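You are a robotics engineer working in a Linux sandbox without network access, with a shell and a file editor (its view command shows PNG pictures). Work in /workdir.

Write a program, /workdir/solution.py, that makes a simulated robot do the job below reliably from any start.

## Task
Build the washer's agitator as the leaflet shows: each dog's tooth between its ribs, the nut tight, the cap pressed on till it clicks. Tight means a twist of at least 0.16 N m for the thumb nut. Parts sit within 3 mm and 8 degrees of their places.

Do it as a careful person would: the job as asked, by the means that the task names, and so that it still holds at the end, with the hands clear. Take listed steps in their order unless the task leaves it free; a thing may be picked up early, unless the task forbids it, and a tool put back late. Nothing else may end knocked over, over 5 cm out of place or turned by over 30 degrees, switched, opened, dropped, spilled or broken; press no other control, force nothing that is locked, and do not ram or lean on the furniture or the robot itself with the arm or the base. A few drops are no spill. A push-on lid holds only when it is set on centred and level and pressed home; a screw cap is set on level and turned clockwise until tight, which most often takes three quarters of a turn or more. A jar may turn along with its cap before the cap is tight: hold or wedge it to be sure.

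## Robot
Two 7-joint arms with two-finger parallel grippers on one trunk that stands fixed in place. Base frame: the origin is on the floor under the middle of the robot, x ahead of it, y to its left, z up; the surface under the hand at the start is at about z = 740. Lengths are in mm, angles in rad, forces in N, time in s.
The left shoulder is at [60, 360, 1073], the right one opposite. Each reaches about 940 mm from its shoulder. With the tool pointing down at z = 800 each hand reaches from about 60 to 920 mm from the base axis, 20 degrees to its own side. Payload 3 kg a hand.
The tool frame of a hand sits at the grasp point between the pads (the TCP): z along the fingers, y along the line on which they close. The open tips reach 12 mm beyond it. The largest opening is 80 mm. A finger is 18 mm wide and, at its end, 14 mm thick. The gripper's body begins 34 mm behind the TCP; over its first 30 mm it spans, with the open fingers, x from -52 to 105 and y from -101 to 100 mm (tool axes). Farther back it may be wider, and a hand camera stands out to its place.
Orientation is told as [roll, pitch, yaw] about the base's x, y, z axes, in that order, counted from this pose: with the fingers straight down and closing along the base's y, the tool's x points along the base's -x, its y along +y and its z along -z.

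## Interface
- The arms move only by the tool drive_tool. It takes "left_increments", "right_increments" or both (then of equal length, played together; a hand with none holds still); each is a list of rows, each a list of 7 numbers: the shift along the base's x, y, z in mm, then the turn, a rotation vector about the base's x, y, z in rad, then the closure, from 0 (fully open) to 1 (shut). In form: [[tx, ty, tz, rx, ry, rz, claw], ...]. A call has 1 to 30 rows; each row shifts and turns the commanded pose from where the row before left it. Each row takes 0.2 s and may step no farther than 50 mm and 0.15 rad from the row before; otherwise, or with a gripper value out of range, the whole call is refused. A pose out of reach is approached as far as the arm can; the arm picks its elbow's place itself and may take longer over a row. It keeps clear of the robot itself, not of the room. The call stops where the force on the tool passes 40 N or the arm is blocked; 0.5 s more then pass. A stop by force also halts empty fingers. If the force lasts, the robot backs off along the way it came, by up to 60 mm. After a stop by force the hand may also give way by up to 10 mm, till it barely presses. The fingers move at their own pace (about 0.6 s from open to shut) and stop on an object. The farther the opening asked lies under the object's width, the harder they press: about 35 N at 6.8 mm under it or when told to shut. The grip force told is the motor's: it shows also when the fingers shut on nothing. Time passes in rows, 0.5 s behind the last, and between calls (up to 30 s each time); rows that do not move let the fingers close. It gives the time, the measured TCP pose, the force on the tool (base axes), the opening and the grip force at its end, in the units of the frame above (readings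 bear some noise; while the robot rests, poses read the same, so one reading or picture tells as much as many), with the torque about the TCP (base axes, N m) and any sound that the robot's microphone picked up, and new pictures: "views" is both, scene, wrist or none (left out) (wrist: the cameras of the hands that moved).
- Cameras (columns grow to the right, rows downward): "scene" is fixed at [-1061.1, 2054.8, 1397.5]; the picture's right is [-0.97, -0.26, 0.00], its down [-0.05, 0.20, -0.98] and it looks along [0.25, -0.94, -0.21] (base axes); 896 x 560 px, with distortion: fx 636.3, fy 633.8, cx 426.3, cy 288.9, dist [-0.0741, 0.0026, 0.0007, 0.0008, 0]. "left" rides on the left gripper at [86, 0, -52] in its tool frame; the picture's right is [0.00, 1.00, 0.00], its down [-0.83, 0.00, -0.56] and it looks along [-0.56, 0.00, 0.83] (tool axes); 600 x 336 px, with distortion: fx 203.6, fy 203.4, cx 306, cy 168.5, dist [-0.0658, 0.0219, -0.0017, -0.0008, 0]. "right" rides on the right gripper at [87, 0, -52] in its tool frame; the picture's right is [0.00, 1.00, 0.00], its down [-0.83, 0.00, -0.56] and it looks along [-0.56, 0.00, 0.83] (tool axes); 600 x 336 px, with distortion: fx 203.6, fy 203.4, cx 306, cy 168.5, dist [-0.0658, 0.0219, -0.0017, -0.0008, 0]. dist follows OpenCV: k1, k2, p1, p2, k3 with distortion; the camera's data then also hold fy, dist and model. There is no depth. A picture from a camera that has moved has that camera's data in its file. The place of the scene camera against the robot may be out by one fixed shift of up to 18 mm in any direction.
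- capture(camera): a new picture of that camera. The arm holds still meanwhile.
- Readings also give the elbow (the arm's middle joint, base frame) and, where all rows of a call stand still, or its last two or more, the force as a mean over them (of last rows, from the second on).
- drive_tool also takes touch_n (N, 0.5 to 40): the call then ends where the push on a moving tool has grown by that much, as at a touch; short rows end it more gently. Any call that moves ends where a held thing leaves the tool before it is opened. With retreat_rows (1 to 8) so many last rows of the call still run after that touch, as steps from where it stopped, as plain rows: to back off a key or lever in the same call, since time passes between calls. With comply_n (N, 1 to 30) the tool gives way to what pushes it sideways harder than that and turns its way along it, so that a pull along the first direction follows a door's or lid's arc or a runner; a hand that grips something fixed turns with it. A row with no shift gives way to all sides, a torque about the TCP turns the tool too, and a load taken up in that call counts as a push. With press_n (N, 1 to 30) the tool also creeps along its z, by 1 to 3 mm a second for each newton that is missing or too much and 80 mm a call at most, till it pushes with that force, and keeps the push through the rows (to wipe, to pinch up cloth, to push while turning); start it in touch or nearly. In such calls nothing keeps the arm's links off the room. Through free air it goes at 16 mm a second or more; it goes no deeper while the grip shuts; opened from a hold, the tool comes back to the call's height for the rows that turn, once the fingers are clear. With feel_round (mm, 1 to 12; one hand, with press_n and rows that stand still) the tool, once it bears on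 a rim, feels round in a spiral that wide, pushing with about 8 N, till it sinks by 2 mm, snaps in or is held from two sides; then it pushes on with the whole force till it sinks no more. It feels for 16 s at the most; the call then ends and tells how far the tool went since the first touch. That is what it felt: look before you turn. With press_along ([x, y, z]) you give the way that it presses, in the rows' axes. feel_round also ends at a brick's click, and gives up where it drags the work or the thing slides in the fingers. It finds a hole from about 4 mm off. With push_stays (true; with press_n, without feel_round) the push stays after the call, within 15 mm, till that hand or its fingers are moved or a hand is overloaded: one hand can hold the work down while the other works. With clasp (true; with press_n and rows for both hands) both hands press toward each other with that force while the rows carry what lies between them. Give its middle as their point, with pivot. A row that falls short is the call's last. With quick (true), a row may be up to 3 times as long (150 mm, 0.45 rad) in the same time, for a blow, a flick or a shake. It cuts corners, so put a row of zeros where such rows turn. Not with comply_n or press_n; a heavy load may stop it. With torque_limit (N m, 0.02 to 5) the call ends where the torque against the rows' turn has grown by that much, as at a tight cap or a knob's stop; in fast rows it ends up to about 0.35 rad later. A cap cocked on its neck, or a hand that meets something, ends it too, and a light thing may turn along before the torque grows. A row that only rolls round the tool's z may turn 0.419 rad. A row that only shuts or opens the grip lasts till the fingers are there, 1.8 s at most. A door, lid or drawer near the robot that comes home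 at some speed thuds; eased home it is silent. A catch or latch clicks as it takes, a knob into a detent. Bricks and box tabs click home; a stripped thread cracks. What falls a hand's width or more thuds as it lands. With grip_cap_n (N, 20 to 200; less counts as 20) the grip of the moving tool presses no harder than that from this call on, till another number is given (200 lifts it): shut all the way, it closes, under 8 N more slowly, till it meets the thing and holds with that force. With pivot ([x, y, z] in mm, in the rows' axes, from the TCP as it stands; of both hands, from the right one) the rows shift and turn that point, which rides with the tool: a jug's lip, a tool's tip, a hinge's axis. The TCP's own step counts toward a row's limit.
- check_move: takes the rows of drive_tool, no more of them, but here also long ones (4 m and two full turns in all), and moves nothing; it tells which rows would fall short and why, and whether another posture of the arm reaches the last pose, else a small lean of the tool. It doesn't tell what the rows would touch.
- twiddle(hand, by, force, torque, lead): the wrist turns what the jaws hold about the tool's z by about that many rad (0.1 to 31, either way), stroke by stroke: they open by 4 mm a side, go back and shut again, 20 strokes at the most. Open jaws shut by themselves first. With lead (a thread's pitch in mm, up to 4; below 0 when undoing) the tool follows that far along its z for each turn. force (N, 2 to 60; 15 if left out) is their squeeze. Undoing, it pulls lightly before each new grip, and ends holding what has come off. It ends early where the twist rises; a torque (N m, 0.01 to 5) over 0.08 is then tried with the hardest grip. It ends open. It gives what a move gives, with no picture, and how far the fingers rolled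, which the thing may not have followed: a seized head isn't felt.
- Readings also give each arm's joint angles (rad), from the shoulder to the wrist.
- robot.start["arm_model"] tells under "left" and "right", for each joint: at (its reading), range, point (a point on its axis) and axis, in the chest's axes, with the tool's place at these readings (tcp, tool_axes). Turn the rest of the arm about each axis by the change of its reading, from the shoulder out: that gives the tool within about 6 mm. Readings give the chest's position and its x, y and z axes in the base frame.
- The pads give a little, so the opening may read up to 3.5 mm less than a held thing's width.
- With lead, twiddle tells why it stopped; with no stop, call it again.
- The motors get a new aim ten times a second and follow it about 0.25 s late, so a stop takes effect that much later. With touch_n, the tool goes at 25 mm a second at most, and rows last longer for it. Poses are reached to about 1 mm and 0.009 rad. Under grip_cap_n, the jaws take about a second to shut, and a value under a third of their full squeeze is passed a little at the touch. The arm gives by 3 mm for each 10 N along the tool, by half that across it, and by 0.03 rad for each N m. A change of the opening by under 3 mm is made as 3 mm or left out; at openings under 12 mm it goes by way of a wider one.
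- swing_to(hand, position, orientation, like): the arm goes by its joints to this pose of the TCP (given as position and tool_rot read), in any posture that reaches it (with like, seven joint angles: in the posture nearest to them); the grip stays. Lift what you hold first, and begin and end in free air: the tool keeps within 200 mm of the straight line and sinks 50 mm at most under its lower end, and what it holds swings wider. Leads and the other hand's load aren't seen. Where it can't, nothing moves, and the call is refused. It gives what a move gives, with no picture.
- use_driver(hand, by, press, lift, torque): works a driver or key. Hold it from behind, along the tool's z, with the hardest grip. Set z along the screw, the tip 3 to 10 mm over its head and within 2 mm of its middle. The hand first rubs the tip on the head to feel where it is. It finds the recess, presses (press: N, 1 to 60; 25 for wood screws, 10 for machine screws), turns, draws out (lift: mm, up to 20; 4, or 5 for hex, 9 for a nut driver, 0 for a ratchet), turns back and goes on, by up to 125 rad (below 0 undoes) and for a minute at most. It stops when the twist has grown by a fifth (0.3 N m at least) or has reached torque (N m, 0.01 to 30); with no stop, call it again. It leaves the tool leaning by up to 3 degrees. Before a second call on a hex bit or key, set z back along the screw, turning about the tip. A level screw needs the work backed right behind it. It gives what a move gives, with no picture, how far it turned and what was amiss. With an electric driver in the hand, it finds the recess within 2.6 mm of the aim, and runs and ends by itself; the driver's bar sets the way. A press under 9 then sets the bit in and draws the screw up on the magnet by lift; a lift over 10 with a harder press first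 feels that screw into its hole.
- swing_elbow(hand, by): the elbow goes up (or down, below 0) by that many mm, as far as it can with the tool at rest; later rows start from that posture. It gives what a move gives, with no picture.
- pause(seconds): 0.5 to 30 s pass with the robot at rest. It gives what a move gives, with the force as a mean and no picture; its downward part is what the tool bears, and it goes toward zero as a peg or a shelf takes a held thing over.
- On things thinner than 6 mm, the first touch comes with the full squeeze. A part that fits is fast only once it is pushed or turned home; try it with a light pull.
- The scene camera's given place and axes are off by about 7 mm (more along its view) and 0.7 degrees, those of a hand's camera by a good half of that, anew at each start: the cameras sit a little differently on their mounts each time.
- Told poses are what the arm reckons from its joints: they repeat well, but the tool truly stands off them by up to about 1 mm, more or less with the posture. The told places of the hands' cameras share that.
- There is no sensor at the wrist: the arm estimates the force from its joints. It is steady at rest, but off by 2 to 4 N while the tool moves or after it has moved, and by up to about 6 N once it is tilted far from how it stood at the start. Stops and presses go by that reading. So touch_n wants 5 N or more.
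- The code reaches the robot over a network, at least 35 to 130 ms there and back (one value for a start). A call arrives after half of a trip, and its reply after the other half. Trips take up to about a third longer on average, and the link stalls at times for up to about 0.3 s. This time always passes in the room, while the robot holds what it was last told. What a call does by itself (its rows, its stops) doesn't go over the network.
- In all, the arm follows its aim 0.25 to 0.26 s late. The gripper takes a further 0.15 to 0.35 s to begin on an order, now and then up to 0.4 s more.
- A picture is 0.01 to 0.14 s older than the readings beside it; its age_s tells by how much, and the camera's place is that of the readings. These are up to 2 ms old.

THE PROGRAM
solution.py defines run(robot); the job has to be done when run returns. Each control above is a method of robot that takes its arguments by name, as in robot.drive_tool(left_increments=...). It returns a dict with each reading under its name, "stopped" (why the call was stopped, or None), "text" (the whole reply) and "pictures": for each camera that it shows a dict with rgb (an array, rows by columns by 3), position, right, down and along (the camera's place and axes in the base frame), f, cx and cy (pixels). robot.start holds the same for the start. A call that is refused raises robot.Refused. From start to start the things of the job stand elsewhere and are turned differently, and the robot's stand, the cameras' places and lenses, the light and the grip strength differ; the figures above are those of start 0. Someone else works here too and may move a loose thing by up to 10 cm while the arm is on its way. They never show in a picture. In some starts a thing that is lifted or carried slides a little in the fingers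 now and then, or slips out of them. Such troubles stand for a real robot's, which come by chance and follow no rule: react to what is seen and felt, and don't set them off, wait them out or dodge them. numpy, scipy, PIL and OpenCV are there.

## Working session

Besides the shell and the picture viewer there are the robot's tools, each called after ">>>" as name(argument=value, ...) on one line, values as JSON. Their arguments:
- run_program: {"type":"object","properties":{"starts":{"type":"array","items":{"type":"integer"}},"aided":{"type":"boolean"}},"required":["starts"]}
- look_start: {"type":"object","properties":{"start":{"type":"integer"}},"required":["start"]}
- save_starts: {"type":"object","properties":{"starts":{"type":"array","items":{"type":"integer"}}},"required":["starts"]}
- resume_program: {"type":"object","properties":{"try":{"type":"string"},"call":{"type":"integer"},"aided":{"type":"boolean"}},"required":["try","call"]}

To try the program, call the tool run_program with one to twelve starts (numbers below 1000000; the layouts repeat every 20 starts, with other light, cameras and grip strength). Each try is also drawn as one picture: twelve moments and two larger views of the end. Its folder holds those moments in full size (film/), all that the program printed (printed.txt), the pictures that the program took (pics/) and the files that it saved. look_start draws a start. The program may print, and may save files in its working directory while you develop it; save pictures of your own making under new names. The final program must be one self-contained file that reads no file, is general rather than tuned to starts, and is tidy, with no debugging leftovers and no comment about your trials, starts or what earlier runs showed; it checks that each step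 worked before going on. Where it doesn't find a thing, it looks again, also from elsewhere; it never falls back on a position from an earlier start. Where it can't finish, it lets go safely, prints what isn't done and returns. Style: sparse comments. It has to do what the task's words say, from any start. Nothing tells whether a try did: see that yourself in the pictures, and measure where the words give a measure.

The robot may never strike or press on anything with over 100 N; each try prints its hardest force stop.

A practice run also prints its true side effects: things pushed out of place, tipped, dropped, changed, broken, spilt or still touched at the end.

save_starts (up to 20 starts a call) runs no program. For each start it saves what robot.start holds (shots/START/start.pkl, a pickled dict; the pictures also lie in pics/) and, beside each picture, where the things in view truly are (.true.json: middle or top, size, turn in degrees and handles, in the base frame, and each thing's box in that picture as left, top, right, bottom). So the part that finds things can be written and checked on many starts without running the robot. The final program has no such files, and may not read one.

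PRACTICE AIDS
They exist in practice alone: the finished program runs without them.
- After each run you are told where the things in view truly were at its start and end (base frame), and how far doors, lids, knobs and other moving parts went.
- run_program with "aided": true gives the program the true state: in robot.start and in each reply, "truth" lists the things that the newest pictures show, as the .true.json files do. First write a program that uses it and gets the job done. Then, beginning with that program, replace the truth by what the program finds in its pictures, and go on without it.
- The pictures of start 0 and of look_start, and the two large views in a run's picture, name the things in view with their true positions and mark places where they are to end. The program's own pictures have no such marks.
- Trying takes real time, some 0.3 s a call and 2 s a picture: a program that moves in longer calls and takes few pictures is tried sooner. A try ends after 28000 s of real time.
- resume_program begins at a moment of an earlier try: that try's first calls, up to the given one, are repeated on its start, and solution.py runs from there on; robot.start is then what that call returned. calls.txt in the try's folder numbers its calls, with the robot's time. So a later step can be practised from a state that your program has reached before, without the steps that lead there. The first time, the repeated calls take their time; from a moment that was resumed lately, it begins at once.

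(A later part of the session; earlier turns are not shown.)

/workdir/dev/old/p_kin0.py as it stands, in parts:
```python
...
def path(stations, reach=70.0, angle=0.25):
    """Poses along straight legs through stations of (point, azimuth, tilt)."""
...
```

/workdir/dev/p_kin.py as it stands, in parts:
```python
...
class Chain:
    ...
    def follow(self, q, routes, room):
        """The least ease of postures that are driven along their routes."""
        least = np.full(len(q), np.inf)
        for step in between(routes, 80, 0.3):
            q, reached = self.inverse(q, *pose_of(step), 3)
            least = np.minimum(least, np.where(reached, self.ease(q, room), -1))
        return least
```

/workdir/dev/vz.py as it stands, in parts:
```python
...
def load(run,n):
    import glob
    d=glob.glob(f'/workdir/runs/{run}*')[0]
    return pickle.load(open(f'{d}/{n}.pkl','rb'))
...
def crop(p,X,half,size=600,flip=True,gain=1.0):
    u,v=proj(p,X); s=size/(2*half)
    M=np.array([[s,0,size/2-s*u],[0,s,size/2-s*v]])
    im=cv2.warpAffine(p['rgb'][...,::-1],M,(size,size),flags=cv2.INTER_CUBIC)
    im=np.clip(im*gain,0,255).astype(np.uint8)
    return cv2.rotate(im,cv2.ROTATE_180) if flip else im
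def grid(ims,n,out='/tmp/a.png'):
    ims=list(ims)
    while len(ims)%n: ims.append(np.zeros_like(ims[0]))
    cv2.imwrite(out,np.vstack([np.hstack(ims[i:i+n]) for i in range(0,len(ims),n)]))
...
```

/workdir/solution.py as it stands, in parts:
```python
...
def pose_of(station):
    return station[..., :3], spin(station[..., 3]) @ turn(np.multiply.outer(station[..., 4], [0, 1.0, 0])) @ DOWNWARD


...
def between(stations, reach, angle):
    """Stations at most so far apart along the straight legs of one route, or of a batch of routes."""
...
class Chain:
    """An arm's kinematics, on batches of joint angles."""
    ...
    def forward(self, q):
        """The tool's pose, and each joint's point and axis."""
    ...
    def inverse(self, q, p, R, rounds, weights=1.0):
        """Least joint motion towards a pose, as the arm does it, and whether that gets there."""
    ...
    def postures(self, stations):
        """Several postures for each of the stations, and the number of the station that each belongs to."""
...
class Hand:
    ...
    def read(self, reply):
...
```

View /tmp/a.png

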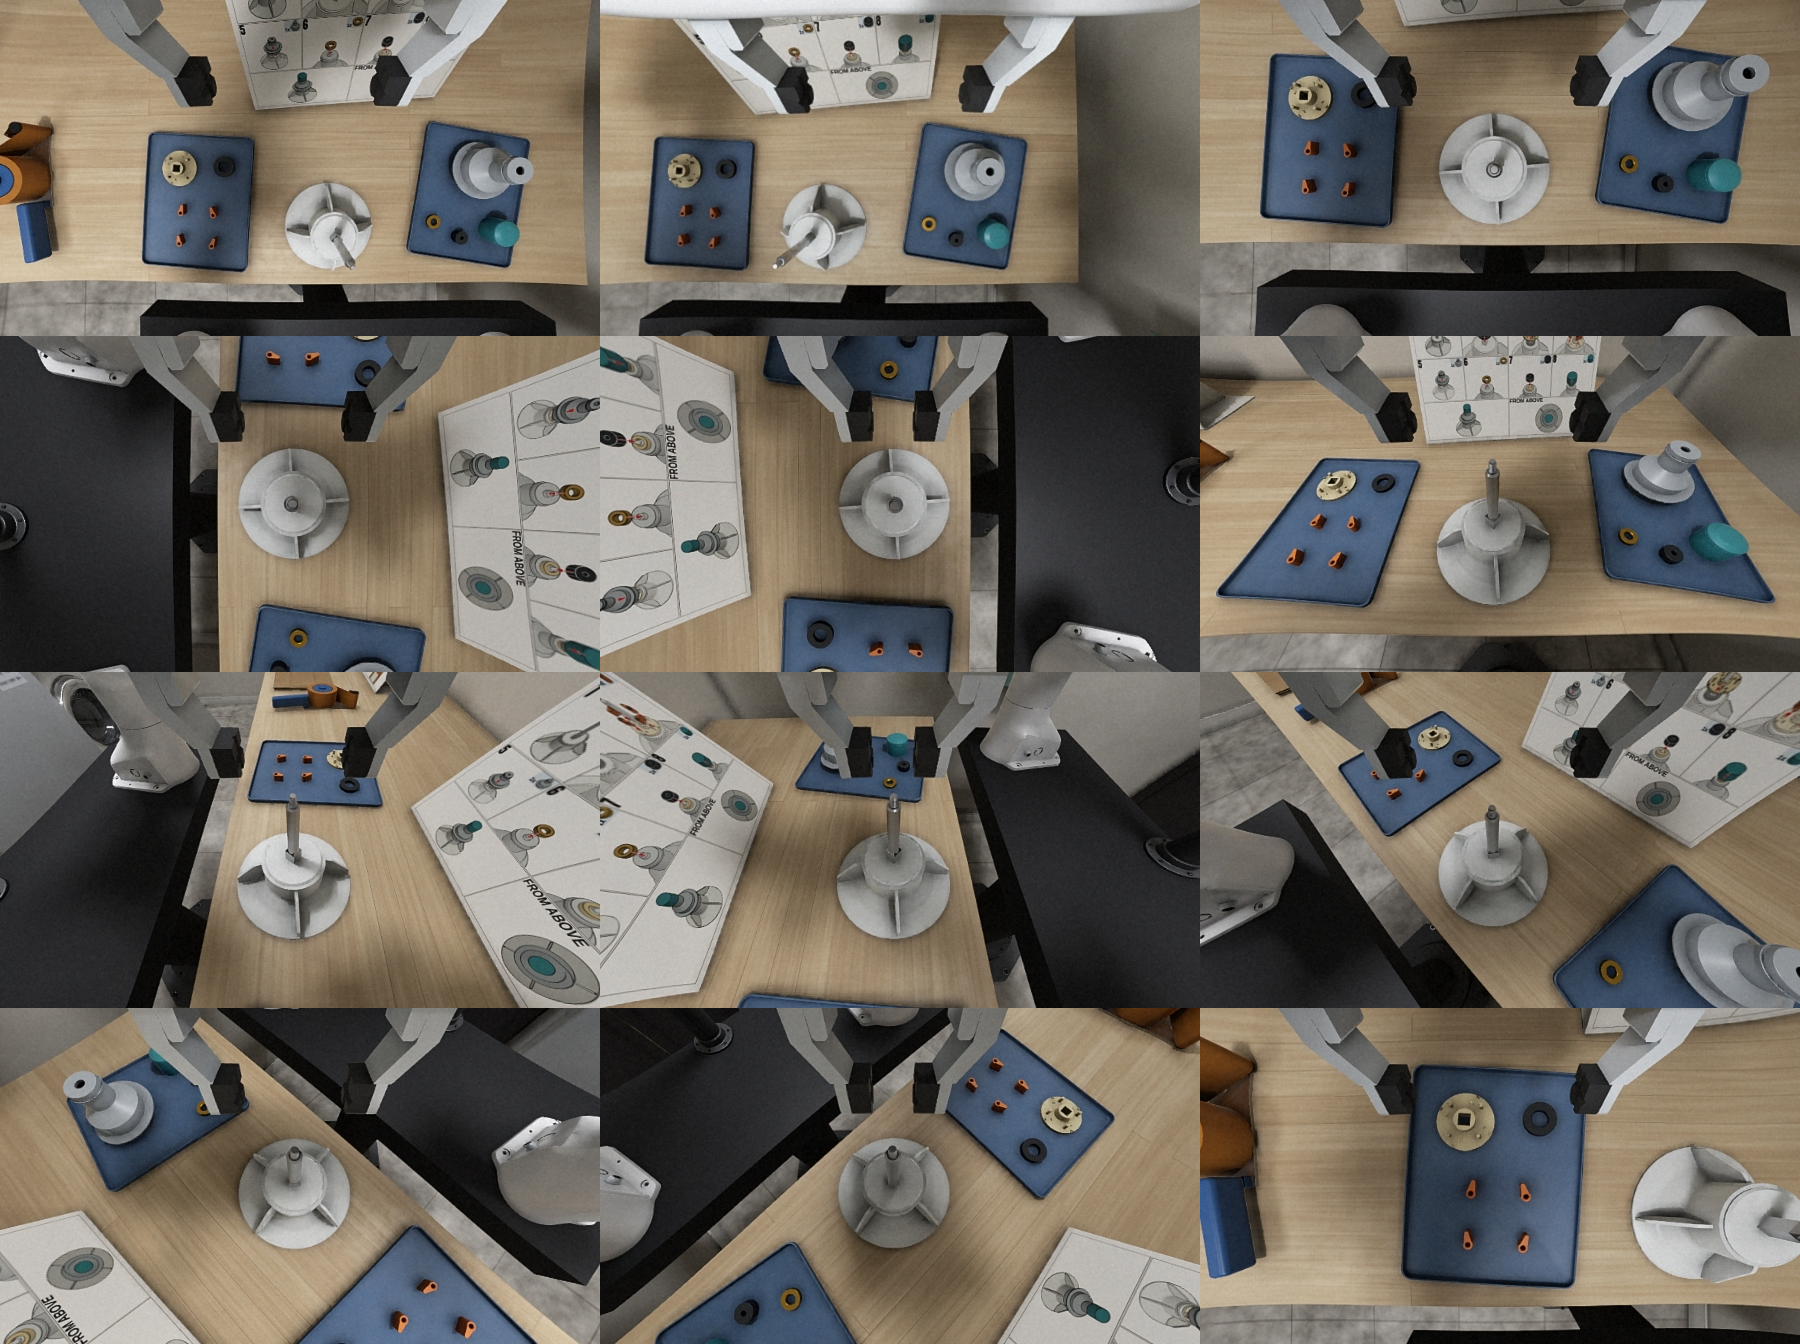

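```bash
cd /workdir/dev; cat > /tmp/t.py <<'E'
import sys; sys.path.insert(0,'/workdir/dev')
exec(open('/workdir/solution.py').read())
np.set_printoptions(suppress=True,precision=2,linewidth=200)
d=pickle.load(open('/workdir/shots/16/start.pkl','rb'))
ch=Chain(d['arm_model']['right'],np.array(d['chest position']))
st=np.array([[361,-264,890,0,0.],[361,-264,760,0,0]])
q,o=ch.postures(st[:1]); q=q[[2,4,6]]
for s in between(st,25,1):
    q,ok=ch.inverse(q,*pose_of(s),3); print(s[2],*q,ok,ch.forward(q)[2][:,3].round(0).ravel())
E
python /tmp/t.py; grep -h "swing\|base" /workdir/runs/015_start16/calls.txt | head
```

```text
868.3333333333334 [ 1.39 -0.63 -1.35  2.9  -1.07  0.71  1.03] [ 0.31 -0.24  0.    2.99  0.    0.39  0.31] [-0.77 -0.62  1.35  2.9   1.06  0.71 -0.41] [ True  True  True] [ 108. -543. 1339.   66. -358. 1400.   -6. -184. 1340.]
846.6666666666666 [ 1.5  -0.54 -1.48  2.89 -1.11  0.61  1.06] [ 0.31 -0.14  0.    2.99  0.    0.29  0.31] [-0.88 -0.53  1.48  2.9   1.1   0.6  -0.44] [ True  True  True] [ 131. -521. 1348.   96. -348. 1397.   25. -189. 1349.]
825.0 [ 1.67 -0.45 -1.67  2.88 -1.15  0.5   1.1 ] [ 0.31 -0.04  0.    2.98  0.    0.2   0.31] [-1.06 -0.44  1.67  2.88  1.15  0.49 -0.47] [ True  True  True] [ 157. -497. 1354.  127. -338. 1392.   61. -195. 1355.]
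803.3333333333334 [ 1.9  -0.42 -1.91  2.85 -1.24  0.42  1.17] [ 0.31  0.07  0.    2.96 -0.    0.11  0.31] [-1.29 -0.41  1.92  2.85  1.23  0.41 -0.54] [ True  True  True] [ 184. -481. 1350.  159. -329. 1383.   93. -192. 1352.]
781.6666666666666 [ 2.09 -0.47 -2.12  2.8  -1.38  0.4   1.28] [ 0.31  0.17  0.    2.94 -0.    0.03  0.31] [-1.48 -0.46  2.13  2.8   1.37  0.39 -0.66] [ True  True  True] [ 210. -482. 1336.  189. -319. 1370.  114. -176. 1337.]
760.0 [ 2.19 -0.55 -2.25  2.75 -1.52  0.42  1.38] [ 0.31  0.28 -0.    2.92 -0.   -0.05  0.31] [-1.59 -0.54  2.26  2.76  1.52  0.41 -0.76] [ True  True  True] [ 234. -492. 1316.  218. -310. 1355.  127. -154. 1318.]
22 44.1 s swing_to
39 82.9 s swing_to
54 111.5 s swing_to
64 128.1 s swing_to
112 214.4 s swing_to
```

```bash
cd /workdir/dev; sed -i 's/for step in between(routes, 80, 0.3):/for step in between(routes, 60, 0.3):/; s/q, reached = self.inverse(q, \*pose_of(step), 3)/q, reached = self.inverse(q, *pose_of(step), 4)/' p_kin.py; sed -i '/print(name,r\[/d' d_collect.py; cat p_kin.py p_room.py p_hand.py d_collect.py > ../solution.py
```

```text
(no output)
```

>>> run_program(starts=[8,10,13,15,6,3], aided=true)

```text
start 8: the program ran to its end; ended at 231 s after 119 calls; force stops 0; side effects: none; picture: runs/016_start8/film.png
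truly, at the start (base frame, mm): agitator base middle [483.0, 38.0, 841.0], turned -85.0 degrees; thrust ring middle [570.0, 250.0, 748.0], turned -96.0 degrees; ratchet cam middle [571.0, 356.0, 753.0], turned -96.0 degrees; ratchet dog middle [406.0, 359.0, 753.0], turned -86.0 degrees; ratchet dog middle [398.0, 281.0, 753.0], turned -111.0 degrees; ratchet dog middle [475.0, 350.0, 753.0], turned -104.0 degrees; ratchet dog middle [468.0, 278.0, 753.0], turned -76.0 degrees; spiral auger middle [573.0, -254.0, 796.0], turned -89.0 degrees; bronze bearing middle [437.0, -180.0, 748.0], turned -89.0 degrees; thumb nut middle [413.0, -247.0, 751.0], turned -89.0 degrees; agitator cap middle [443.0, -323.0, 767.0], turned -89.0 degrees; blue ratchet tray middle [491.0, 319.0, 746.0], turned -96.0 degrees; agitator leaflet middle [818.0, -76.0, 873.0], turned -80.0 degrees; blue auger tray middle [513.0, -254.0, 746.0], turned -89.0 degrees
truly, at the end (base frame, mm): agitator base middle [483.0, 38.0, 841.0], turned -85.0 degrees; thrust ring middle [570.0, 250.0, 748.0], turned -96.0 degrees; ratchet cam middle [571.0, 356.0, 753.0], turned -96.0 degrees; ratchet dog middle [406.0, 359.0, 753.0], turned -86.0 degrees; ratchet dog middle [398.0, 281.0, 753.0], turned -111.0 degrees; ratchet dog middle [475.0, 350.0, 753.0], turned -104.0 degrees; ratchet dog middle [468.0, 278.0, 753.0], turned -76.0 degrees; spiral auger middle [573.0, -254.0, 796.0], turned -89.0 degrees; bronze bearing middle [437.0, -180.0, 748.0], turned -89.0 degrees; thumb nut middle [413.0, -247.0, 751.0], turned -89.0 degrees; agitator cap middle [443.0, -323.0, 767.0], turned -89.0 degrees; blue ratchet tray middle [491.0, 319.0, 746.0], turned -96.0 degrees; blue auger tray middle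 [513.0, -254.0, 746.0], turned -89.0 degrees
base4 the left arm finds no way there

start 10: the program ran to its end; ended at 231 s after 120 calls; force stops 0; side effects: none; picture: runs/016_start10/film.png
truly, at the start (base frame, mm): agitator base middle [407.0, -18.0, 841.0], turned -106.0 degrees; thrust ring middle [559.0, 250.0, 748.0], turned -92.0 degrees; ratchet cam middle [552.0, 355.0, 753.0], turned -92.0 degrees; ratchet dog middle [387.0, 346.0, 753.0], turned -82.0 degrees; ratchet dog middle [385.0, 268.0, 753.0], turned -107.0 degrees; ratchet dog middle [457.0, 342.0, 753.0], turned -100.0 degrees; ratchet dog middle [455.0, 270.0, 753.0], turned -72.0 degrees; spiral auger middle [518.0, -303.0, 796.0], turned -91.0 degrees; thumb nut middle [358.0, -293.0, 751.0], turned -91.0 degrees; agitator cap middle [387.0, -369.0, 767.0], turned -91.0 degrees; blue ratchet tray middle [476.0, 312.0, 746.0], turned -92.0 degrees; agitator leaflet middle [787.0, -77.0, 873.0], turned -98.0 degrees; blue auger tray middle [458.0, -302.0, 746.0], turned -91.0 degrees
truly, at the end (base frame, mm): agitator base middle [407.0, -18.0, 841.0], turned -106.0 degrees; thrust ring middle [559.0, 250.0, 748.0], turned -92.0 degrees; ratchet cam middle [552.0, 355.0, 753.0], turned -92.0 degrees; ratchet dog middle [387.0, 346.0, 753.0], turned -82.0 degrees; ratchet dog middle [385.0, 268.0, 753.0], turned -107.0 degrees; ratchet dog middle [457.0, 342.0, 753.0], turned -100.0 degrees; ratchet dog middle [455.0, 270.0, 753.0], turned -72.0 degrees; spiral auger middle [518.0, -303.0, 796.0], turned -91.0 degrees; thumb nut middle [358.0, -293.0, 751.0], turned -91.0 degrees; agitator cap middle [387.0, -369.0, 767.0], turned -91.0 degrees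; blue ratchet tray middle [476.0, 312.0, 746.0], turned -92.0 degrees; blue auger tray middle [458.0, -302.0, 746.0], turned -91.0 degrees
base4 the left arm finds no way there
cap Upset('the right hand was stopped: stopped in row 3 (right hand): the arm was blocked; the commanded pose is now the measured one') [10.]

start 13: the program ran to its end; ended at 236 s after 124 calls; force stops 0; side effects: none; picture: runs/016_start13/film.png
truly, at the start (base frame, mm): agitator base middle [449.0, -56.0, 841.0], turned 110.0 degrees; thrust ring middle [519.0, 180.0, 748.0], turned -95.0 degrees; ratchet cam middle [519.0, 286.0, 753.0], turned -95.0 degrees; ratchet dog middle [354.0, 287.0, 753.0], turned -85.0 degrees; ratchet dog middle [347.0, 210.0, 753.0], turned -110.0 degrees; ratchet dog middle [423.0, 279.0, 753.0], turned -103.0 degrees; ratchet dog middle [416.0, 207.0, 753.0], turned -75.0 degrees; spiral auger middle [522.0, -368.0, 796.0], turned -96.0 degrees; thumb nut middle [363.0, -343.0, 751.0], turned -96.0 degrees; agitator cap middle [385.0, -422.0, 767.0], turned -96.0 degrees; blue auger tray middle [462.0, -362.0, 746.0], turned -96.0 degrees; agitator leaflet middle [793.0, -86.0, 873.0], turned -95.0 degrees; blue ratchet tray middle [440.0, 248.0, 746.0], turned -95.0 degrees
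truly, at the end (base frame, mm): agitator base middle [449.0, -56.0, 841.0], turned 110.0 degrees; thrust ring middle [519.0, 180.0, 748.0], turned -95.0 degrees; ratchet cam middle [519.0, 286.0, 753.0], turned -95.0 degrees; ratchet dog middle [354.0, 287.0, 753.0], turned -85.0 degrees; ratchet dog middle [347.0, 210.0, 753.0], turned -110.0 degrees; ratchet dog middle [423.0, 279.0, 753.0], turned -103.0 degrees; ratchet dog middle [416.0, 207.0, 753.0], turned -75.0 degrees; spiral auger middle [522.0, -368.0, 796.0], turned -96.0 degrees; bronze bearing middle [396.0, -279.0, 748.0], turned -96.0 degrees; thumb nut middle [363.0, -343.0, 751.0], turned -96.0 degrees; agitator cap middle [385.0, -422.0, 767.0], turned -96.0 degrees; blue auger tray middle [462.0, -362.0, 746.0], turned -96.0 degrees; blue ratchet tray middle [440.0, 248.0, 746.0], turned -95.0 degrees; blue tape gun middle [461.0, 644.0, 769.0], turned 10.0 degrees
base4 the left arm finds no way there

start 15: the program crashed; ended at 64 s after 47 calls; force stops 0; side effects: none; picture: runs/016_start15/film.png
truly, at the start (base frame, mm): agitator base middle [383.0, -115.0, 841.0], turned -10.0 degrees; thrust ring middle [548.0, 131.0, 748.0], turned -85.0 degrees; ratchet cam middle [529.0, 235.0, 753.0], turned -85.0 degrees; ratchet dog middle [366.0, 207.0, 753.0], turned -75.0 degrees; ratchet dog middle [373.0, 129.0, 753.0], turned -100.0 degrees; ratchet dog middle [436.0, 211.0, 753.0], turned -93.0 degrees; ratchet dog middle [442.0, 139.0, 753.0], turned -65.0 degrees; spiral auger middle [517.0, -419.0, 796.0], turned -80.0 degrees; bronze bearing middle [371.0, -368.0, 748.0], turned -80.0 degrees; thumb nut middle [358.0, -438.0, 751.0], turned -80.0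 degrees; agitator cap middle [401.0, -508.0, 767.0], turned -80.0 degrees; blue ratchet tray middle [458.0, 183.0, 746.0], turned -85.0 degrees; blue auger tray middle [458.0, -429.0, 746.0], turned -80.0 degrees; agitator leaflet middle [773.0, -191.0, 873.0], turned -89.0 degrees
truly, at the end (base frame, mm): agitator base middle [383.0, -115.0, 841.0], turned -10.0 degrees; thrust ring middle [548.0, 131.0, 748.0], turned -85.0 degrees; ratchet cam middle [529.0, 235.0, 753.0], turned -85.0 degrees; ratchet dog middle [366.0, 207.0, 753.0], turned -75.0 degrees; ratchet dog middle [373.0, 129.0, 753.0], turned -100.0 degrees; ratchet dog middle [436.0, 211.0, 753.0], turned -93.0 degrees; ratchet dog middle [442.0, 139.0, 753.0], turned -65.0 degrees; spiral auger middle [517.0, -419.0, 796.0], turned -80.0 degrees; bronze bearing middle [371.0, -368.0, 748.0], turned -80.0 degrees; thumb nut middle [358.0, -438.0, 751.0], turned -80.0 degrees; agitator cap middle [401.0, -508.0, 767.0], turned -80.0 degrees; blue auger tray middle [458.0, -429.0, 746.0], turned -80.0 degrees
base3 the left hand fell short of its aim
base4 the left arm finds no way there
base5 the left hand fell short of its aim
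base6 the left hand fell short of its aim
base7 the left hand fell short of its aim
base8 the left hand fell short of its aim
tray the left hand fell short of its aim
tray2 the left hand fell short of its aim
ring Upset('the left hand fell short of its aim') [18.83533686 22.70837965 29.96739555 29.96739555 29.96739555 29.96739555
 18.99137692 21.39234745 31.33918753 38.65720687 44.48924762 28.22176713]
cam Upset('the left hand fell short of its aim') [37.57797832 43.66536311 42.69949207 36.56739555]
dog Upset('the left hand fell short of its aim') [25.98519988]
dog Upset('the left hand fell short of its aim') [27.58315568]
dog Upset('the left hand fell short of its aim') [25.98519988]
dog Upset('the left hand fell short of its aim') [26.89923687]
Traceback (most recent call last):
  File "solution.py", line 369, in run
    h.rest(room())
    ~~~~~~^^^^^^^^
  File "solution.py", line 302, in rest
    self.move(*whole[(np.minimum(ease, 0.3) - 0.01 * abs(whole[:, 3, 3] - self.aim[3])).argmax(), 1:])
    ~~~~~~~~~^^^^^^^^^^^^^^^^^^^^^^^^^^^^^^^^^^^^^^^^^^^^^^^^^^^^^^^^^^^^^^^^^^^^^^^^^^^^^^^^^^^^^^^^^
  File "solution.py", line 226, in move
    raise Upset("the %s hand fell short of its aim" % self.side)
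<run_path>.Upset: the left hand fell short of its aim

start 6: the program ran to its end; ended at 186 s after 106 calls; force stops 0; side effects: none; picture: runs/016_start6/film.png
truly, at the start (base frame, mm): agitator base middle [602.0, 46.0, 841.0], turned 97.0 degrees; thrust ring middle [628.0, 304.0, 748.0], turned -90.0 degrees; ratchet cam middle [618.0, 409.0, 753.0], turned -90.0 degrees; ratchet dog middle [454.0, 396.0, 753.0], turned -80.0 degrees; ratchet dog middle [454.0, 318.0, 753.0], turned -105.0 degrees; ratchet dog middle [524.0, 394.0, 753.0], turned -98.0 degrees; ratchet dog middle [524.0, 322.0, 753.0], turned -70.0 degrees; spiral auger middle [637.0, -222.0, 796.0], turned -91.0 degrees; bronze bearing middle [504.0, -144.0, 748.0], turned -91.0 degrees; thumb nut middle [477.0, -210.0, 751.0], turned -91.0 degrees; agitator cap middle [505.0, -287.0, 767.0], turned -91.0 degrees; blue auger tray middle [577.0, -221.0, 746.0], turned -91.0 degrees; blue ratchet tray middle [543.0, 365.0, 746.0], turned -90.0 degrees
truly, at the end (base frame, mm): agitator base middle [602.0, 46.0, 841.0], turned 97.0 degrees; thrust ring middle [628.0, 304.0, 748.0], turned -90.0 degrees; ratchet cam middle [618.0, 409.0, 753.0], turned -90.0 degrees; ratchet dog middle [454.0, 396.0, 753.0], turned -80.0 degrees; ratchet dog middle [454.0, 318.0, 753.0], turned -105.0 degrees; ratchet dog middle [524.0, 394.0, 753.0], turned -98.0 degrees; ratchet dog middle [524.0, 322.0, 753.0], turned -70.0 degrees; spiral auger middle [637.0, -222.0, 796.0], turned -91.0 degrees; bronze bearing middle [504.0, -144.0, 748.0], turned -91.0 degrees; thumb nut middle [477.0, -210.0, 751.0], turned -91.0 degrees; agitator cap middle [505.0, -287.0, 767.0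], turned -91.0 degrees; blue ratchet tray middle [543.0, 365.0, 746.0], turned -90.0 degrees; hand towel middle [127.0, -632.0, 996.0], its own corners [[308.0, -622.0, 824.0], [-42.0, -627.0, 824.0], [-50.0, -653.0, 852.0], [293.0, -647.0, 852.0]], 7% lying open; blue auger tray middle [577.0, -221.0, 746.0], turned -91.0 degrees
base4 the left arm finds no way there
base0 the right arm finds no way there
base1 the right arm finds no way there
base5 the right arm finds no way there

start 3: the program ran to its end; ended at 214 s after 112 calls; force stops 0; side effects: none; picture: runs/016_start3/film.png
truly, at the start (base frame, mm): agitator base middle [601.0, 6.0, 841.0], turned -152.0 degrees; thrust ring middle [660.0, 232.0, 748.0], turned -91.0 degrees; ratchet cam middle [652.0, 337.0, 753.0], turned -91.0 degrees; ratchet dog middle [487.0, 325.0, 753.0], turned -81.0 degrees; ratchet dog middle [486.0, 247.0, 753.0], turned -106.0 degrees; ratchet dog middle [557.0, 322.0, 753.0], turned -99.0 degrees; ratchet dog middle [556.0, 250.0, 753.0], turned -71.0 degrees; spiral auger middle [619.0, -290.0, 796.0], turned -82.0 degrees; bronze bearing middle [475.0, -235.0, 748.0], turned -82.0 degrees; thumb nut middle [460.0, -305.0, 751.0], turned -82.0 degrees; agitator cap middle [500.0, -376.0, 767.0], turned -82.0 degrees; blue ratchet tray middle [576.0, 293.0, 746.0], turned -91.0 degrees; blue auger tray middle [560.0, -298.0, 746.0], turned -82.0 degrees
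truly, at the end (base frame, mm): agitator base middle [601.0, 6.0, 841.0], turned -152.0 degrees; thrust ring middle [660.0, 232.0, 748.0], turned -91.0 degrees; ratchet cam middle [652.0, 337.0, 753.0], turned -91.0 degrees; ratchet dog middle [487.0, 325.0, 753.0], turned -81.0 degrees; ratchet dog middle [529.0, 198.0, 753.0], turned -126.0 degrees; ratchet dog middle [557.0, 322.0, 753.0], turned -99.0 degrees; ratchet dog middle [556.0, 250.0, 753.0], turned -71.0 degrees; spiral auger middle [619.0, -290.0, 796.0], turned -82.0 degrees; bronze bearing middle [475.0, -235.0, 748.0], turned -82.0 degrees; thumb nut middle [460.0, -305.0, 751.0], turned -82.0 degrees; agitator cap middle [500.0, -376.0, 767.0], turned -82.0 degrees; blue auger tray middle [560.0, -298.0, 746.0], turned -82.0 degrees; blue ratchet tray middle [576.0, 293.0, 746.0], turned -91.0 degrees; hand towel middle [127.0, -682.0, 996.0], its own corners [[308.0, -672.0, 824.0], [-42.0, -677.0, 824.0], [-50.0, -703.0, 852.0], [293.0, -697.0, 852.0]], 7% lying open
base0 the left arm finds no way there
base4 the left arm finds no way there
base0 the right arm finds no way there
base5 the right arm finds no way there
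```

```bash
cd /workdir; head -30 runs/016_start15/calls.txt | tail -22 | tr '\n' ';'; echo; tail -22 runs/016_start10/calls.txt | tr '\n' ';'; ls runs/016_start15 runs/016_start15/pics | head -30
```

```text
9 19.4 s drive_tool;10 20.2 s drive_tool;11 20.9 s drive_tool;12 24.1 s drive_tool;13 25.2 s drive_tool;14 25.9 s drive_tool;15 29.6 s drive_tool;16 34.0 s swing_to;17 37.6 s drive_tool;18 38.7 s drive_tool;19 39.5 s drive_tool;20 40.8 s drive_tool;21 42.0 s drive_tool;22 43.7 s drive_tool;23 44.5 s drive_tool;24 45.3 s drive_tool;25 46.1 s drive_tool;26 47.0 s drive_tool;27 47.7 s drive_tool;28 48.6 s drive_tool;29 49.4 s drive_tool;30 50.2 s drive_tool;
99 191.4 s drive_tool;100 194.6 s drive_tool;101 195.4 s drive_tool;102 198.8 s drive_tool;103 200.2 s drive_tool;104 200.9 s drive_tool;105 202.3 s drive_tool;106 204.8 s drive_tool;107 205.9 s swing_to;108 208.3 s drive_tool;109 211.0 s drive_tool;110 211.8 s drive_tool;111 213.2 s drive_tool;112 216.1 s drive_tool;113 217.9 s swing_to;114 219.8 s drive_tool;115 221.5 s drive_tool;116 223.3 s drive_tool;117 224.7 s drive_tool;118 225.5 s drive_tool;119 226.9 s drive_tool;120 230.5 s drive_tool;runs/016_start15:
calls.txt
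film
film.png
pics
printed.txt
solution.py

runs/016_start15/pics:
000_left.json
000_left.png
000_right.json
000_right.png
000_scene.json
000_scene.png
005_left.json
005_left.png
009_right.json
009_right.png
014_left.json
014_left.png
018_left.json
018_left.png
024_left.json
024_left.png
```

View /workdir/runs/016_start15/film.png

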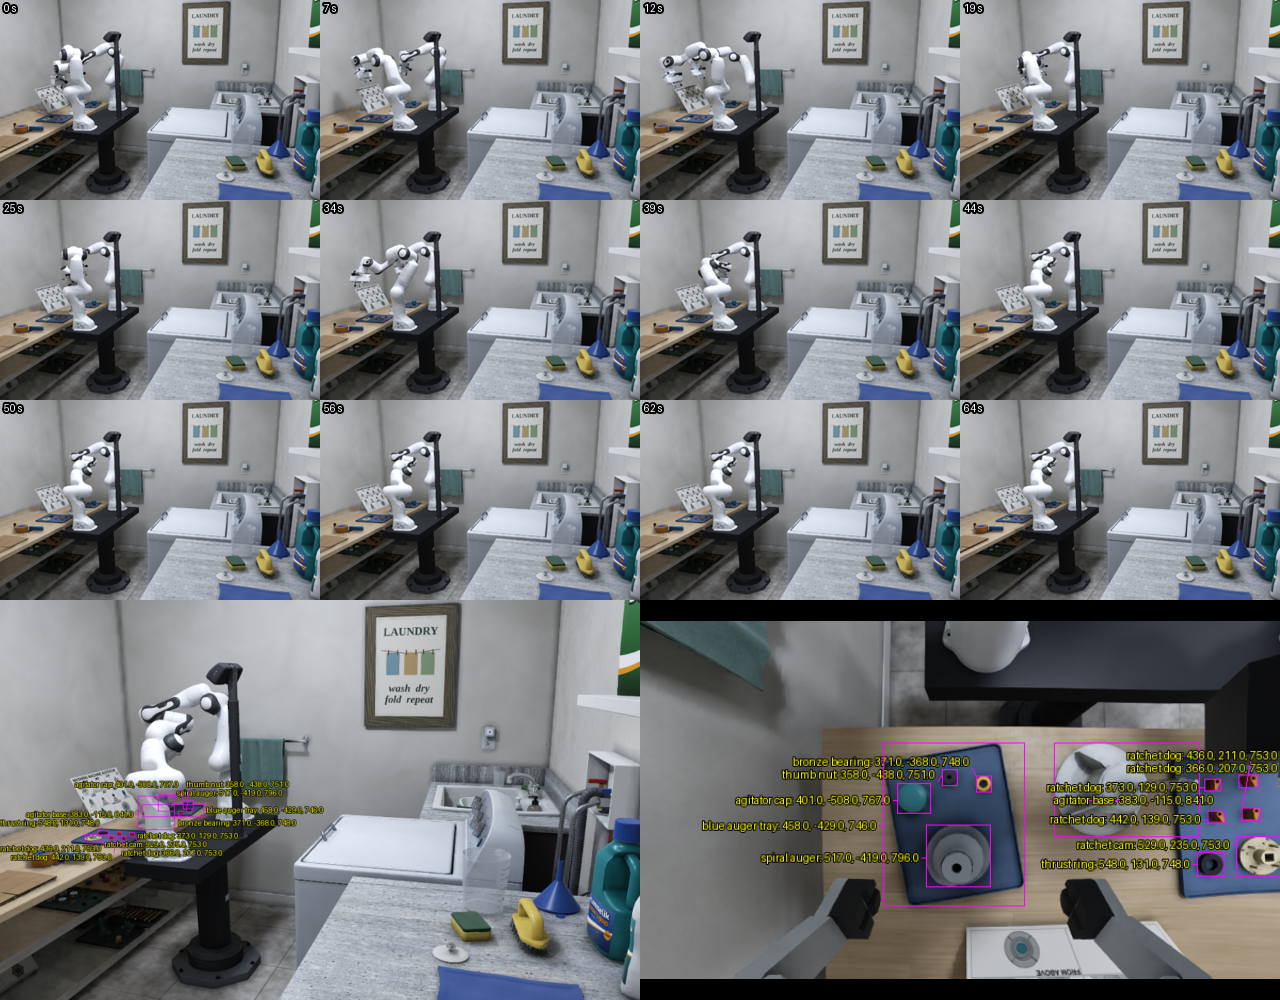

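```bash
cd /workdir/dev; cat > /tmp/s.py <<'E'
def show(r):
    print(r['time_s'],r['left_position'],r['left_tool_rot'],r['left_joint angles'],r['stopped'],[l for l in r['text'].split('\n') if not l.startswith(('left_','right_','chest','time'))])
def run(robot):
    show(robot.start); print(robot.start['right_position'],robot.start['right_elbow'],robot.start['left_elbow'])
    rows=[[0,0,40,0,0,0,0]]*2+[[0,40,0,0,0,0,0]]*4
    print(robot.check_move(left_increments=rows))
    show(robot.drive_tool(left_increments=rows))
    rows=[[0,40,0,0,0,0,0]]*4
    print(robot.check_move(left_increments=rows)['text'])
    show(robot.drive_tool(left_increments=rows))
E
cp /tmp/s.py ../solution.py; cat ../runs/016_start15/pics/0{14,18,24}_left.json | tr -d ' \n' | cut -c1-900
```

```text
{"position":[382.4,-115.7,1111.1],"right":[0.0007,1.0,-0.0009],"down":[1.0,-0.0007,0.0049],"along":[0.0049,-0.0009,-1.0],"f":203.6,"cx":306.0,"cy":168.5,"fy":203.4,"dist":[-0.0658,0.0219,-0.0017,-0.0008,0],"model":"radial","age_s":0.022}{"position":[383.2,-116.0,1110.8],"right":[-1.0,0.0003,0.0002],"down":[0.0003,1.0,0.0008],"along":[-0.0002,0.0008,-1.0],"f":203.6,"cx":306.0,"cy":168.5,"fy":203.4,"dist":[-0.0658,0.0219,-0.0017,-0.0008,0],"model":"radial","age_s":0.053}{"position":[381.7,-116.1,1109.6],"right":[1.0,0.0023,0.002],"down":[0.0023,-1.0,0.0049],"along":[0.002,-0.0049,-1.0],"f":203.6,"cx":306.0,"cy":168.5,"fy":203.4,"dist":[-0.0658,0.0219,-0.0017,-0.0008,0],"model":"radial","age_s":0.038}
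```

>>> resume_program(try="016_start15", call=20)

```text
start 15: the program ran to its end; ended at 44 s after 4 calls; force stops 0; side effects: none; picture: runs/017_start15/film.png
truly, at the start (base frame, mm): agitator base middle [383.0, -115.0, 841.0], turned -10.0 degrees; thrust ring middle [548.0, 131.0, 748.0], turned -85.0 degrees; ratchet cam middle [529.0, 235.0, 753.0], turned -85.0 degrees; ratchet dog middle [366.0, 207.0, 753.0], turned -75.0 degrees; ratchet dog middle [373.0, 129.0, 753.0], turned -100.0 degrees; ratchet dog middle [436.0, 211.0, 753.0], turned -93.0 degrees; ratchet dog middle [442.0, 139.0, 753.0], turned -65.0 degrees; spiral auger middle [517.0, -419.0, 796.0], turned -80.0 degrees; bronze bearing middle [371.0, -368.0, 748.0], turned -80.0 degrees; thumb nut middle [358.0, -438.0, 751.0], turned -80.0 degrees; agitator cap middle [401.0, -508.0, 767.0], turned -80.0 degrees; blue ratchet tray middle [458.0, 183.0, 746.0], turned -85.0 degrees; blue auger tray middle [458.0, -429.0, 746.0], turned -80.0 degrees; agitator leaflet middle [773.0, -191.0, 873.0], turned -89.0 degrees
truly, at the end (base frame, mm): agitator base middle [383.0, -115.0, 841.0], turned -10.0 degrees; thrust ring middle [548.0, 131.0, 748.0], turned -85.0 degrees; ratchet cam middle [529.0, 235.0, 753.0], turned -85.0 degrees; ratchet dog middle [366.0, 207.0, 753.0], turned -75.0 degrees; ratchet dog middle [373.0, 129.0, 753.0], turned -100.0 degrees; ratchet dog middle [436.0, 211.0, 753.0], turned -93.0 degrees; ratchet dog middle [442.0, 139.0, 753.0], turned -65.0 degrees; spiral auger middle [517.0, -419.0, 796.0], turned -80.0 degrees; bronze bearing middle [371.0, -368.0, 748.0], turned -80.0 degrees; thumb nut middle [358.0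, -438.0, 751.0], turned -80.0 degrees; agitator cap middle [401.0, -508.0, 767.0], turned -80.0 degrees; blue auger tray middle [458.0, -429.0, 746.0], turned -80.0 degrees; blue ratchet tray middle [458.0, 183.0, 746.0], turned -85.0 degrees
40.8 [381.9, -158.0, 1082.8] [0.0, 0.593, -1.569] [0.545, 0.778, 0.951, 1.145, -0.73, 2.075, -0.213] None ['left hand out of reach, approached as far as the arm can: row 3 (row 3: the arm would meet the other arm; short by 34.0 mm and 0.0 rad)', "left joints allow a turn about the tool's z of: [0.0, 0.0]"]
[449.9, -399.7, 1119.6] [104.9, -363.0, 1395.9] [243.8, 170.0, 1264.0]
{'stopped': None, 'text': 'left hand would fall short: row 1, 2 (row 1: the arm would meet the other arm; short by 40.0 mm and 0.0 rad; another posture of the arm reaches the last pose)', 'left hand would fall short': 'row 1, 2 (row 1: the arm would meet the other arm; short by 40.0 mm and 0.0 rad; another posture of the arm reaches the last pose)', 'pictures': {}}
42.1 [381.9, -158.1, 1082.5] [0.002, 0.593, -1.569] [0.545, 0.778, 0.951, 1.143, -0.731, 2.077, -0.213] None ['left hand out of reach, approached as far as the arm can: row 1 (row 1: the arm would meet the other arm; short by 40.0 mm and 0.0 rad)', "left joints allow a turn about the tool's z of: [0.0, 0.0]"]
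every row is in reach
43.5 [382.6, 2.7, 1082.4] [0.002, 0.593, -1.571] [-0.182, 0.269, 1.262, 1.887, -0.499, 1.737, -0.37] None ["left joints allow a turn about the tool's z of: [3.84, -2.443]"]
```

```bash
cd /workdir/dev; cat > /tmp/s.py <<'E'
def show(r):
    print(r['time_s'],r['right_position'],r['right_tool_rot'],r['right_joint angles'],r['right_elbow'],r['right_wrist_force'],r['stopped'],[l for l in r['text'].split('\n') if not l.startswith(('left_','right_','chest','time'))])
def run(robot):
    show(robot.start)
    rows=[[0,0,-32,0,0,0,0]]*3
    print(robot.check_move(right_increments=rows)['text'])
    for i in range(5): show(robot.drive_tool(right_increments=[[0,0,-15,0,0,0,0.1]]))
E
cp /tmp/s.py ../solution.py; grep -n "" ../runs/016_start10/calls.txt | sed -n 95,112p | tr '\n' ';'; ls ../runs/016_start10/pics | tail -12 | tr '\n' ' '
```

```text
95:95 183.6 s drive_tool;96:96 184.4 s drive_tool;97:97 189.0 s drive_tool;98:98 190.6 s drive_tool;99:99 191.4 s drive_tool;100:100 194.6 s drive_tool;101:101 195.4 s drive_tool;102:102 198.8 s drive_tool;103:103 200.2 s drive_tool;104:104 200.9 s drive_tool;105:105 202.3 s drive_tool;106:106 204.8 s drive_tool;107:107 205.9 s swing_to;108:108 208.3 s drive_tool;109:109 211.0 s drive_tool;110:110 211.8 s drive_tool;111:111 213.2 s drive_tool;112:112 216.1 s drive_tool;121_right.json 121_right.png 125_right.json 125_right.png 127_right.json 127_right.png 131_right.json 131_right.png 138_right.json 138_right.png 147_right.json 147_right.png 
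```

```bash
cd /workdir/dev; cp /tmp/s.py ../solution.py
```

```text
(no output)
```

>>> resume_program(try="016_start10", call=114)

```text
start 10: the program ran to its end; ended at 225 s after 6 calls; force stops 0; side effects: none; picture: runs/018_start10/film.png
truly, at the start (base frame, mm): agitator base middle [407.0, -18.0, 841.0], turned -106.0 degrees; thrust ring middle [559.0, 250.0, 748.0], turned -92.0 degrees; ratchet cam middle [552.0, 355.0, 753.0], turned -92.0 degrees; ratchet dog middle [387.0, 346.0, 753.0], turned -82.0 degrees; ratchet dog middle [385.0, 268.0, 753.0], turned -107.0 degrees; ratchet dog middle [457.0, 342.0, 753.0], turned -100.0 degrees; ratchet dog middle [455.0, 270.0, 753.0], turned -72.0 degrees; spiral auger middle [518.0, -303.0, 796.0], turned -91.0 degrees; thumb nut middle [358.0, -293.0, 751.0], turned -91.0 degrees; agitator cap middle [387.0, -369.0, 767.0], turned -91.0 degrees; blue ratchet tray middle [476.0, 312.0, 746.0], turned -92.0 degrees; agitator leaflet middle [787.0, -77.0, 873.0], turned -98.0 degrees; blue auger tray middle [458.0, -302.0, 746.0], turned -91.0 degrees
truly, at the end (base frame, mm): agitator base middle [407.0, -18.0, 841.0], turned -106.0 degrees; thrust ring middle [559.0, 250.0, 748.0], turned -92.0 degrees; ratchet cam middle [552.0, 355.0, 753.0], turned -92.0 degrees; ratchet dog middle [387.0, 346.0, 753.0], turned -82.0 degrees; ratchet dog middle [385.0, 268.0, 753.0], turned -107.0 degrees; ratchet dog middle [457.0, 342.0, 753.0], turned -100.0 degrees; ratchet dog middle [455.0, 270.0, 753.0], turned -72.0 degrees; spiral auger middle [518.0, -303.0, 796.0], turned -91.0 degrees; bronze bearing middle [384.0, -226.0, 748.0], turned -91.0 degrees; thumb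 nut middle [358.0, -293.0, 751.0], turned -91.0 degrees; agitator cap middle [387.0, -369.0, 767.0], turned -91.0 degrees; blue auger tray middle [458.0, -302.0, 746.0], turned -91.0 degrees; blue ratchet tray middle [476.0, 312.0, 746.0], turned -92.0 degrees
219.8 [386.1, -369.3, 906.0] [0.002, -0.003, 0.003] [1.009, -0.799, -1.243, 2.866, -1.026, 0.915, 0.675] [15.2, -577.9, 1312.0] [-0.9, 0.5, 1.0] None ["right joints allow a turn about the tool's z of: [2.793, -4.538]"]
every row is in reach
221.2 [386.7, -369.6, 891.3] [0.002, -0.003, 0.003] [1.045, -0.75, -1.304, 2.868, -1.059, 0.852, 0.689] [29.0, -572.1, 1318.9] [0.0, -0.7, 1.3] None ["right joints allow a turn about the tool's z of: [1.92, -4.538]"]
222.0 [387.0, -369.6, 876.3] [0.002, -0.003, 0.003] [1.096, -0.71, -1.379, 2.864, -1.101, 0.798, 0.71] [43.0, -570.1, 1322.9] [0.5, -0.4, 1.9] None ["right joints allow a turn about the tool's z of: [1.92, -4.538]"]
222.9 [386.9, -369.6, 860.8] [0.0, -0.003, 0.003] [1.155, -0.66, -1.457, 2.861, -1.134, 0.733, 0.733] [59.9, -562.9, 1329.0] [0.6, 0.1, -0.6] None ["right joints allow a turn about the tool's z of: [1.745, -4.538]"]
223.7 [386.5, -369.4, 845.5] [0.002, -0.003, 0.001] [1.236, -0.611, -1.555, 2.852, -1.173, 0.67, 0.759] [78.0, -557.0, 1332.9] [0.5, 0.2, 1.1] None ["right joints allow a turn about the tool's z of: [1.745, -0.349]"]
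225.0 [386.7, -369.1, 830.8] [0.002, -0.003, 0.003] [1.344, -0.358, -1.632, 2.871, -0.99, 0.428, 0.651] [114.2, -491.0, 1367.1] [-0.4, 0.3, -0.1] None ["right joints allow a turn about the tool's z of: [1.92, 0.0]"]
```

```bash
cd /workdir/dev; cat > /tmp/s.py <<'E'
import numpy as np
def show(r):
    print(r['time_s'],r['right_position'],r['right_tool_rot'],r['right_joint angles'],r['right_elbow'],r['stopped'],[l for l in r['text'].split('\n') if not l.startswith(('left_','right_','chest','time'))])
    return np.array(r['right_position'])
def run(robot):
    p=show(robot.start)
    for y in (-200,-280,-360,-440):
        for x in (300,320,340,360,380):
            t=robot.check_move(right_increments=[[x-p[0],y-p[1],0,0,0,0,0],[0,0,900-p[2],0,0,0,0],[0,0,-70,0,0,0,0],[0,0,-73,0,0,0,0]])['text']
            print(x,y,t[28:150])
    def go(q,n,c=0.4):
        nonlocal p
        d=(np.array(q)-p)/n; p=show(robot.drive_tool(right_increments=[[*map(float,d),0,0,0,c]]*n))
    go([358,-293,1000],10); go([358,-293,900],3); go([358,-293,800],3); go([358,-293,760],3); go([358,-293,900],4); go([387,-369,906],4,0.05); go([387,-369,811],3,0.05)
E
cp /tmp/s.py ../solution.py
```

```text
(no output)
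```

>>> run_program(starts=[10], aided=true)

```text
start 10: the program ran to its end; ended at 12 s after 27 calls; force stops 0; side effects: none; picture: runs/019_start10/film.png
truly, at the start (base frame, mm): agitator base middle [407.0, -18.0, 841.0], turned -106.0 degrees; thrust ring middle [559.0, 250.0, 748.0], turned -92.0 degrees; ratchet cam middle [552.0, 355.0, 753.0], turned -92.0 degrees; ratchet dog middle [387.0, 346.0, 753.0], turned -82.0 degrees; ratchet dog middle [385.0, 268.0, 753.0], turned -107.0 degrees; ratchet dog middle [457.0, 342.0, 753.0], turned -100.0 degrees; ratchet dog middle [455.0, 270.0, 753.0], turned -72.0 degrees; spiral auger middle [518.0, -303.0, 796.0], turned -91.0 degrees; thumb nut middle [358.0, -293.0, 751.0], turned -91.0 degrees; agitator cap middle [387.0, -369.0, 767.0], turned -91.0 degrees; blue ratchet tray middle [476.0, 312.0, 746.0], turned -92.0 degrees; agitator leaflet middle [787.0, -77.0, 873.0], turned -98.0 degrees; blue auger tray middle [458.0, -302.0, 746.0], turned -91.0 degrees
truly, at the end (base frame, mm): agitator base middle [407.0, -18.0, 841.0], turned -106.0 degrees; thrust ring middle [559.0, 250.0, 748.0], turned -92.0 degrees; ratchet cam middle [552.0, 355.0, 753.0], turned -92.0 degrees; ratchet dog middle [387.0, 346.0, 753.0], turned -82.0 degrees; ratchet dog middle [385.0, 268.0, 753.0], turned -107.0 degrees; ratchet dog middle [457.0, 342.0, 753.0], turned -100.0 degrees; ratchet dog middle [455.0, 270.0, 753.0], turned -72.0 degrees; spiral auger middle [518.0, -303.0, 796.0], turned -91.0 degrees; bronze bearing middle [384.0, -226.0, 748.0], turned -91.0 degrees; thumb nut middle [358.0, -293.0, 751.0], turned -91.0 degrees; agitator cap middle [387.0, -369.0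, 767.0], turned -91.0 degrees; blue auger tray middle [458.0, -302.0, 746.0], turned -91.0 degrees; blue ratchet tray middle [476.0, 312.0, 746.0], turned -92.0 degrees
0.0 [655.5, -200.5, 1046.1] [0.0, 0.0, 0.001] [0.188, 0.227, 0.079, 1.84, -0.019, 1.077, 0.274] [206.8, -325.1, 1363.0] None []
300 -200 
320 -200 
340 -200 
360 -200 
380 -200 
300 -280  row 3, 4 (row 3: joint 2, 4 at its end (1 is at the shoulder); short by 70.0 mm and 0.0 rad; another posture of the arm r
320 -280 
340 -280 
360 -280 
380 -280 
300 -360  row 2, 3, 4 (row 2: joint 2, 4 at its end (1 is at the shoulder); short by 46.0 mm and 0.0 rad; another posture of the ar
320 -360 
340 -360 
360 -360 
380 -360 
300 -440  row 3, 4 (row 3: joint 2, 4 at its end (1 is at the shoulder); short by 70.0 mm and 0.0 rad; another posture of the arm r
320 -440 
340 -440 
360 -440 
380 -440 
4.3 [357.4, -293.0, 999.5] [0.002, -0.003, 0.0] [0.18, -0.709, 0.047, 2.911, 0.038, 0.935, 0.192] [-81.0, -382.1, 1366.9] None ["right joints allow a turn about the tool's z of: [2.793, -4.712]"]
5.5 [357.5, -292.2, 901.1] [0.0, 0.002, 0.002] [0.178, -0.408, 0.059, 3.012, 0.047, 0.539, 0.19] [10.0, -364.1, 1395.9] None ["right joints allow a turn about the tool's z of: [2.618, -4.538]"]
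6.6 [358.4, -292.9, 800.1] [0.0, 0.0, 0.002] [0.152, 0.068, 0.056, 2.988, -0.047, 0.086, 0.251] [162.0, -340.1, 1382.9] None ["right joints allow a turn about the tool's z of: [2.793, -4.363]"]
7.8 [358.3, -293.9, 759.0] [0.0, 0.0, 0.002] [0.218, 0.272, -0.024, 2.944, -0.093, -0.073, 0.284] [220.9, -326.9, 1355.0] None ["right joints allow a turn about the tool's z of: [2.793, -4.887]"]
9.2 [357.9, -293.3, 900.1] [0.0, -0.004, 0.0] [0.14, -0.408, 0.105, 3.016, 0.082, 0.531, 0.166] [9.0, -357.9, 1396.2] None ["right joints allow a turn about the tool's z of: [2.618, -4.538]"]
10.6 [386.5, -368.1, 905.4] [0.002, 0.0, 0.002] [-0.003, -0.349, -0.028, 2.946, -0.014, 0.545, -0.019] [29.0, -362.1, 1398.0] None ["right joints allow a turn about the tool's z of: [2.793, -4.363]"]
11.8 [387.0, -369.3, 811.6] [0.0, -0.002, 0.0] [0.003, 0.047, -0.028, 2.936, 0.012, 0.157, -0.038] [157.2, -362.3, 1385.0] None ["right joints allow a turn about the tool's z of: [2.094, -3.665]"]
```

```bash
cd /workdir/dev; cat > ds.py <<'E'
import pickle,glob,numpy as np
LOGS={int(f.split('start')[-1].split('/')[0]):pickle.load(open(f,'rb')) for f in sorted(glob.glob('/workdir/runs/01[56]*/log.pkl'))}
def get(s,name,side=None): return [l for l in LOGS[s] if l['name'].startswith(name) and side in (None,l['side'])]
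def true(s,name):
    return [t for l in LOGS[s] for t in l['truth'] if t['name'].endswith(name)][0]
E
cat > /tmp/v.py <<'E'
import sys; sys.path.insert(0,'/workdir/dev')
from vz import *; from ds import *
ims=[]
for s,side,n in ((16,'right','base0'),(16,'right','base3'),(16,'right','base6'),(3,'left','base3'),(6,'left','base7'),(8,'left','base1')):
    p=get(s,n,side)[0]; c=true(s,'base')['centre']; ims.append(crop(p,[c[0],c[1],810],85,600))
grid(ims,3)
E
python /tmp/v.py
```

```text
(no output)
```

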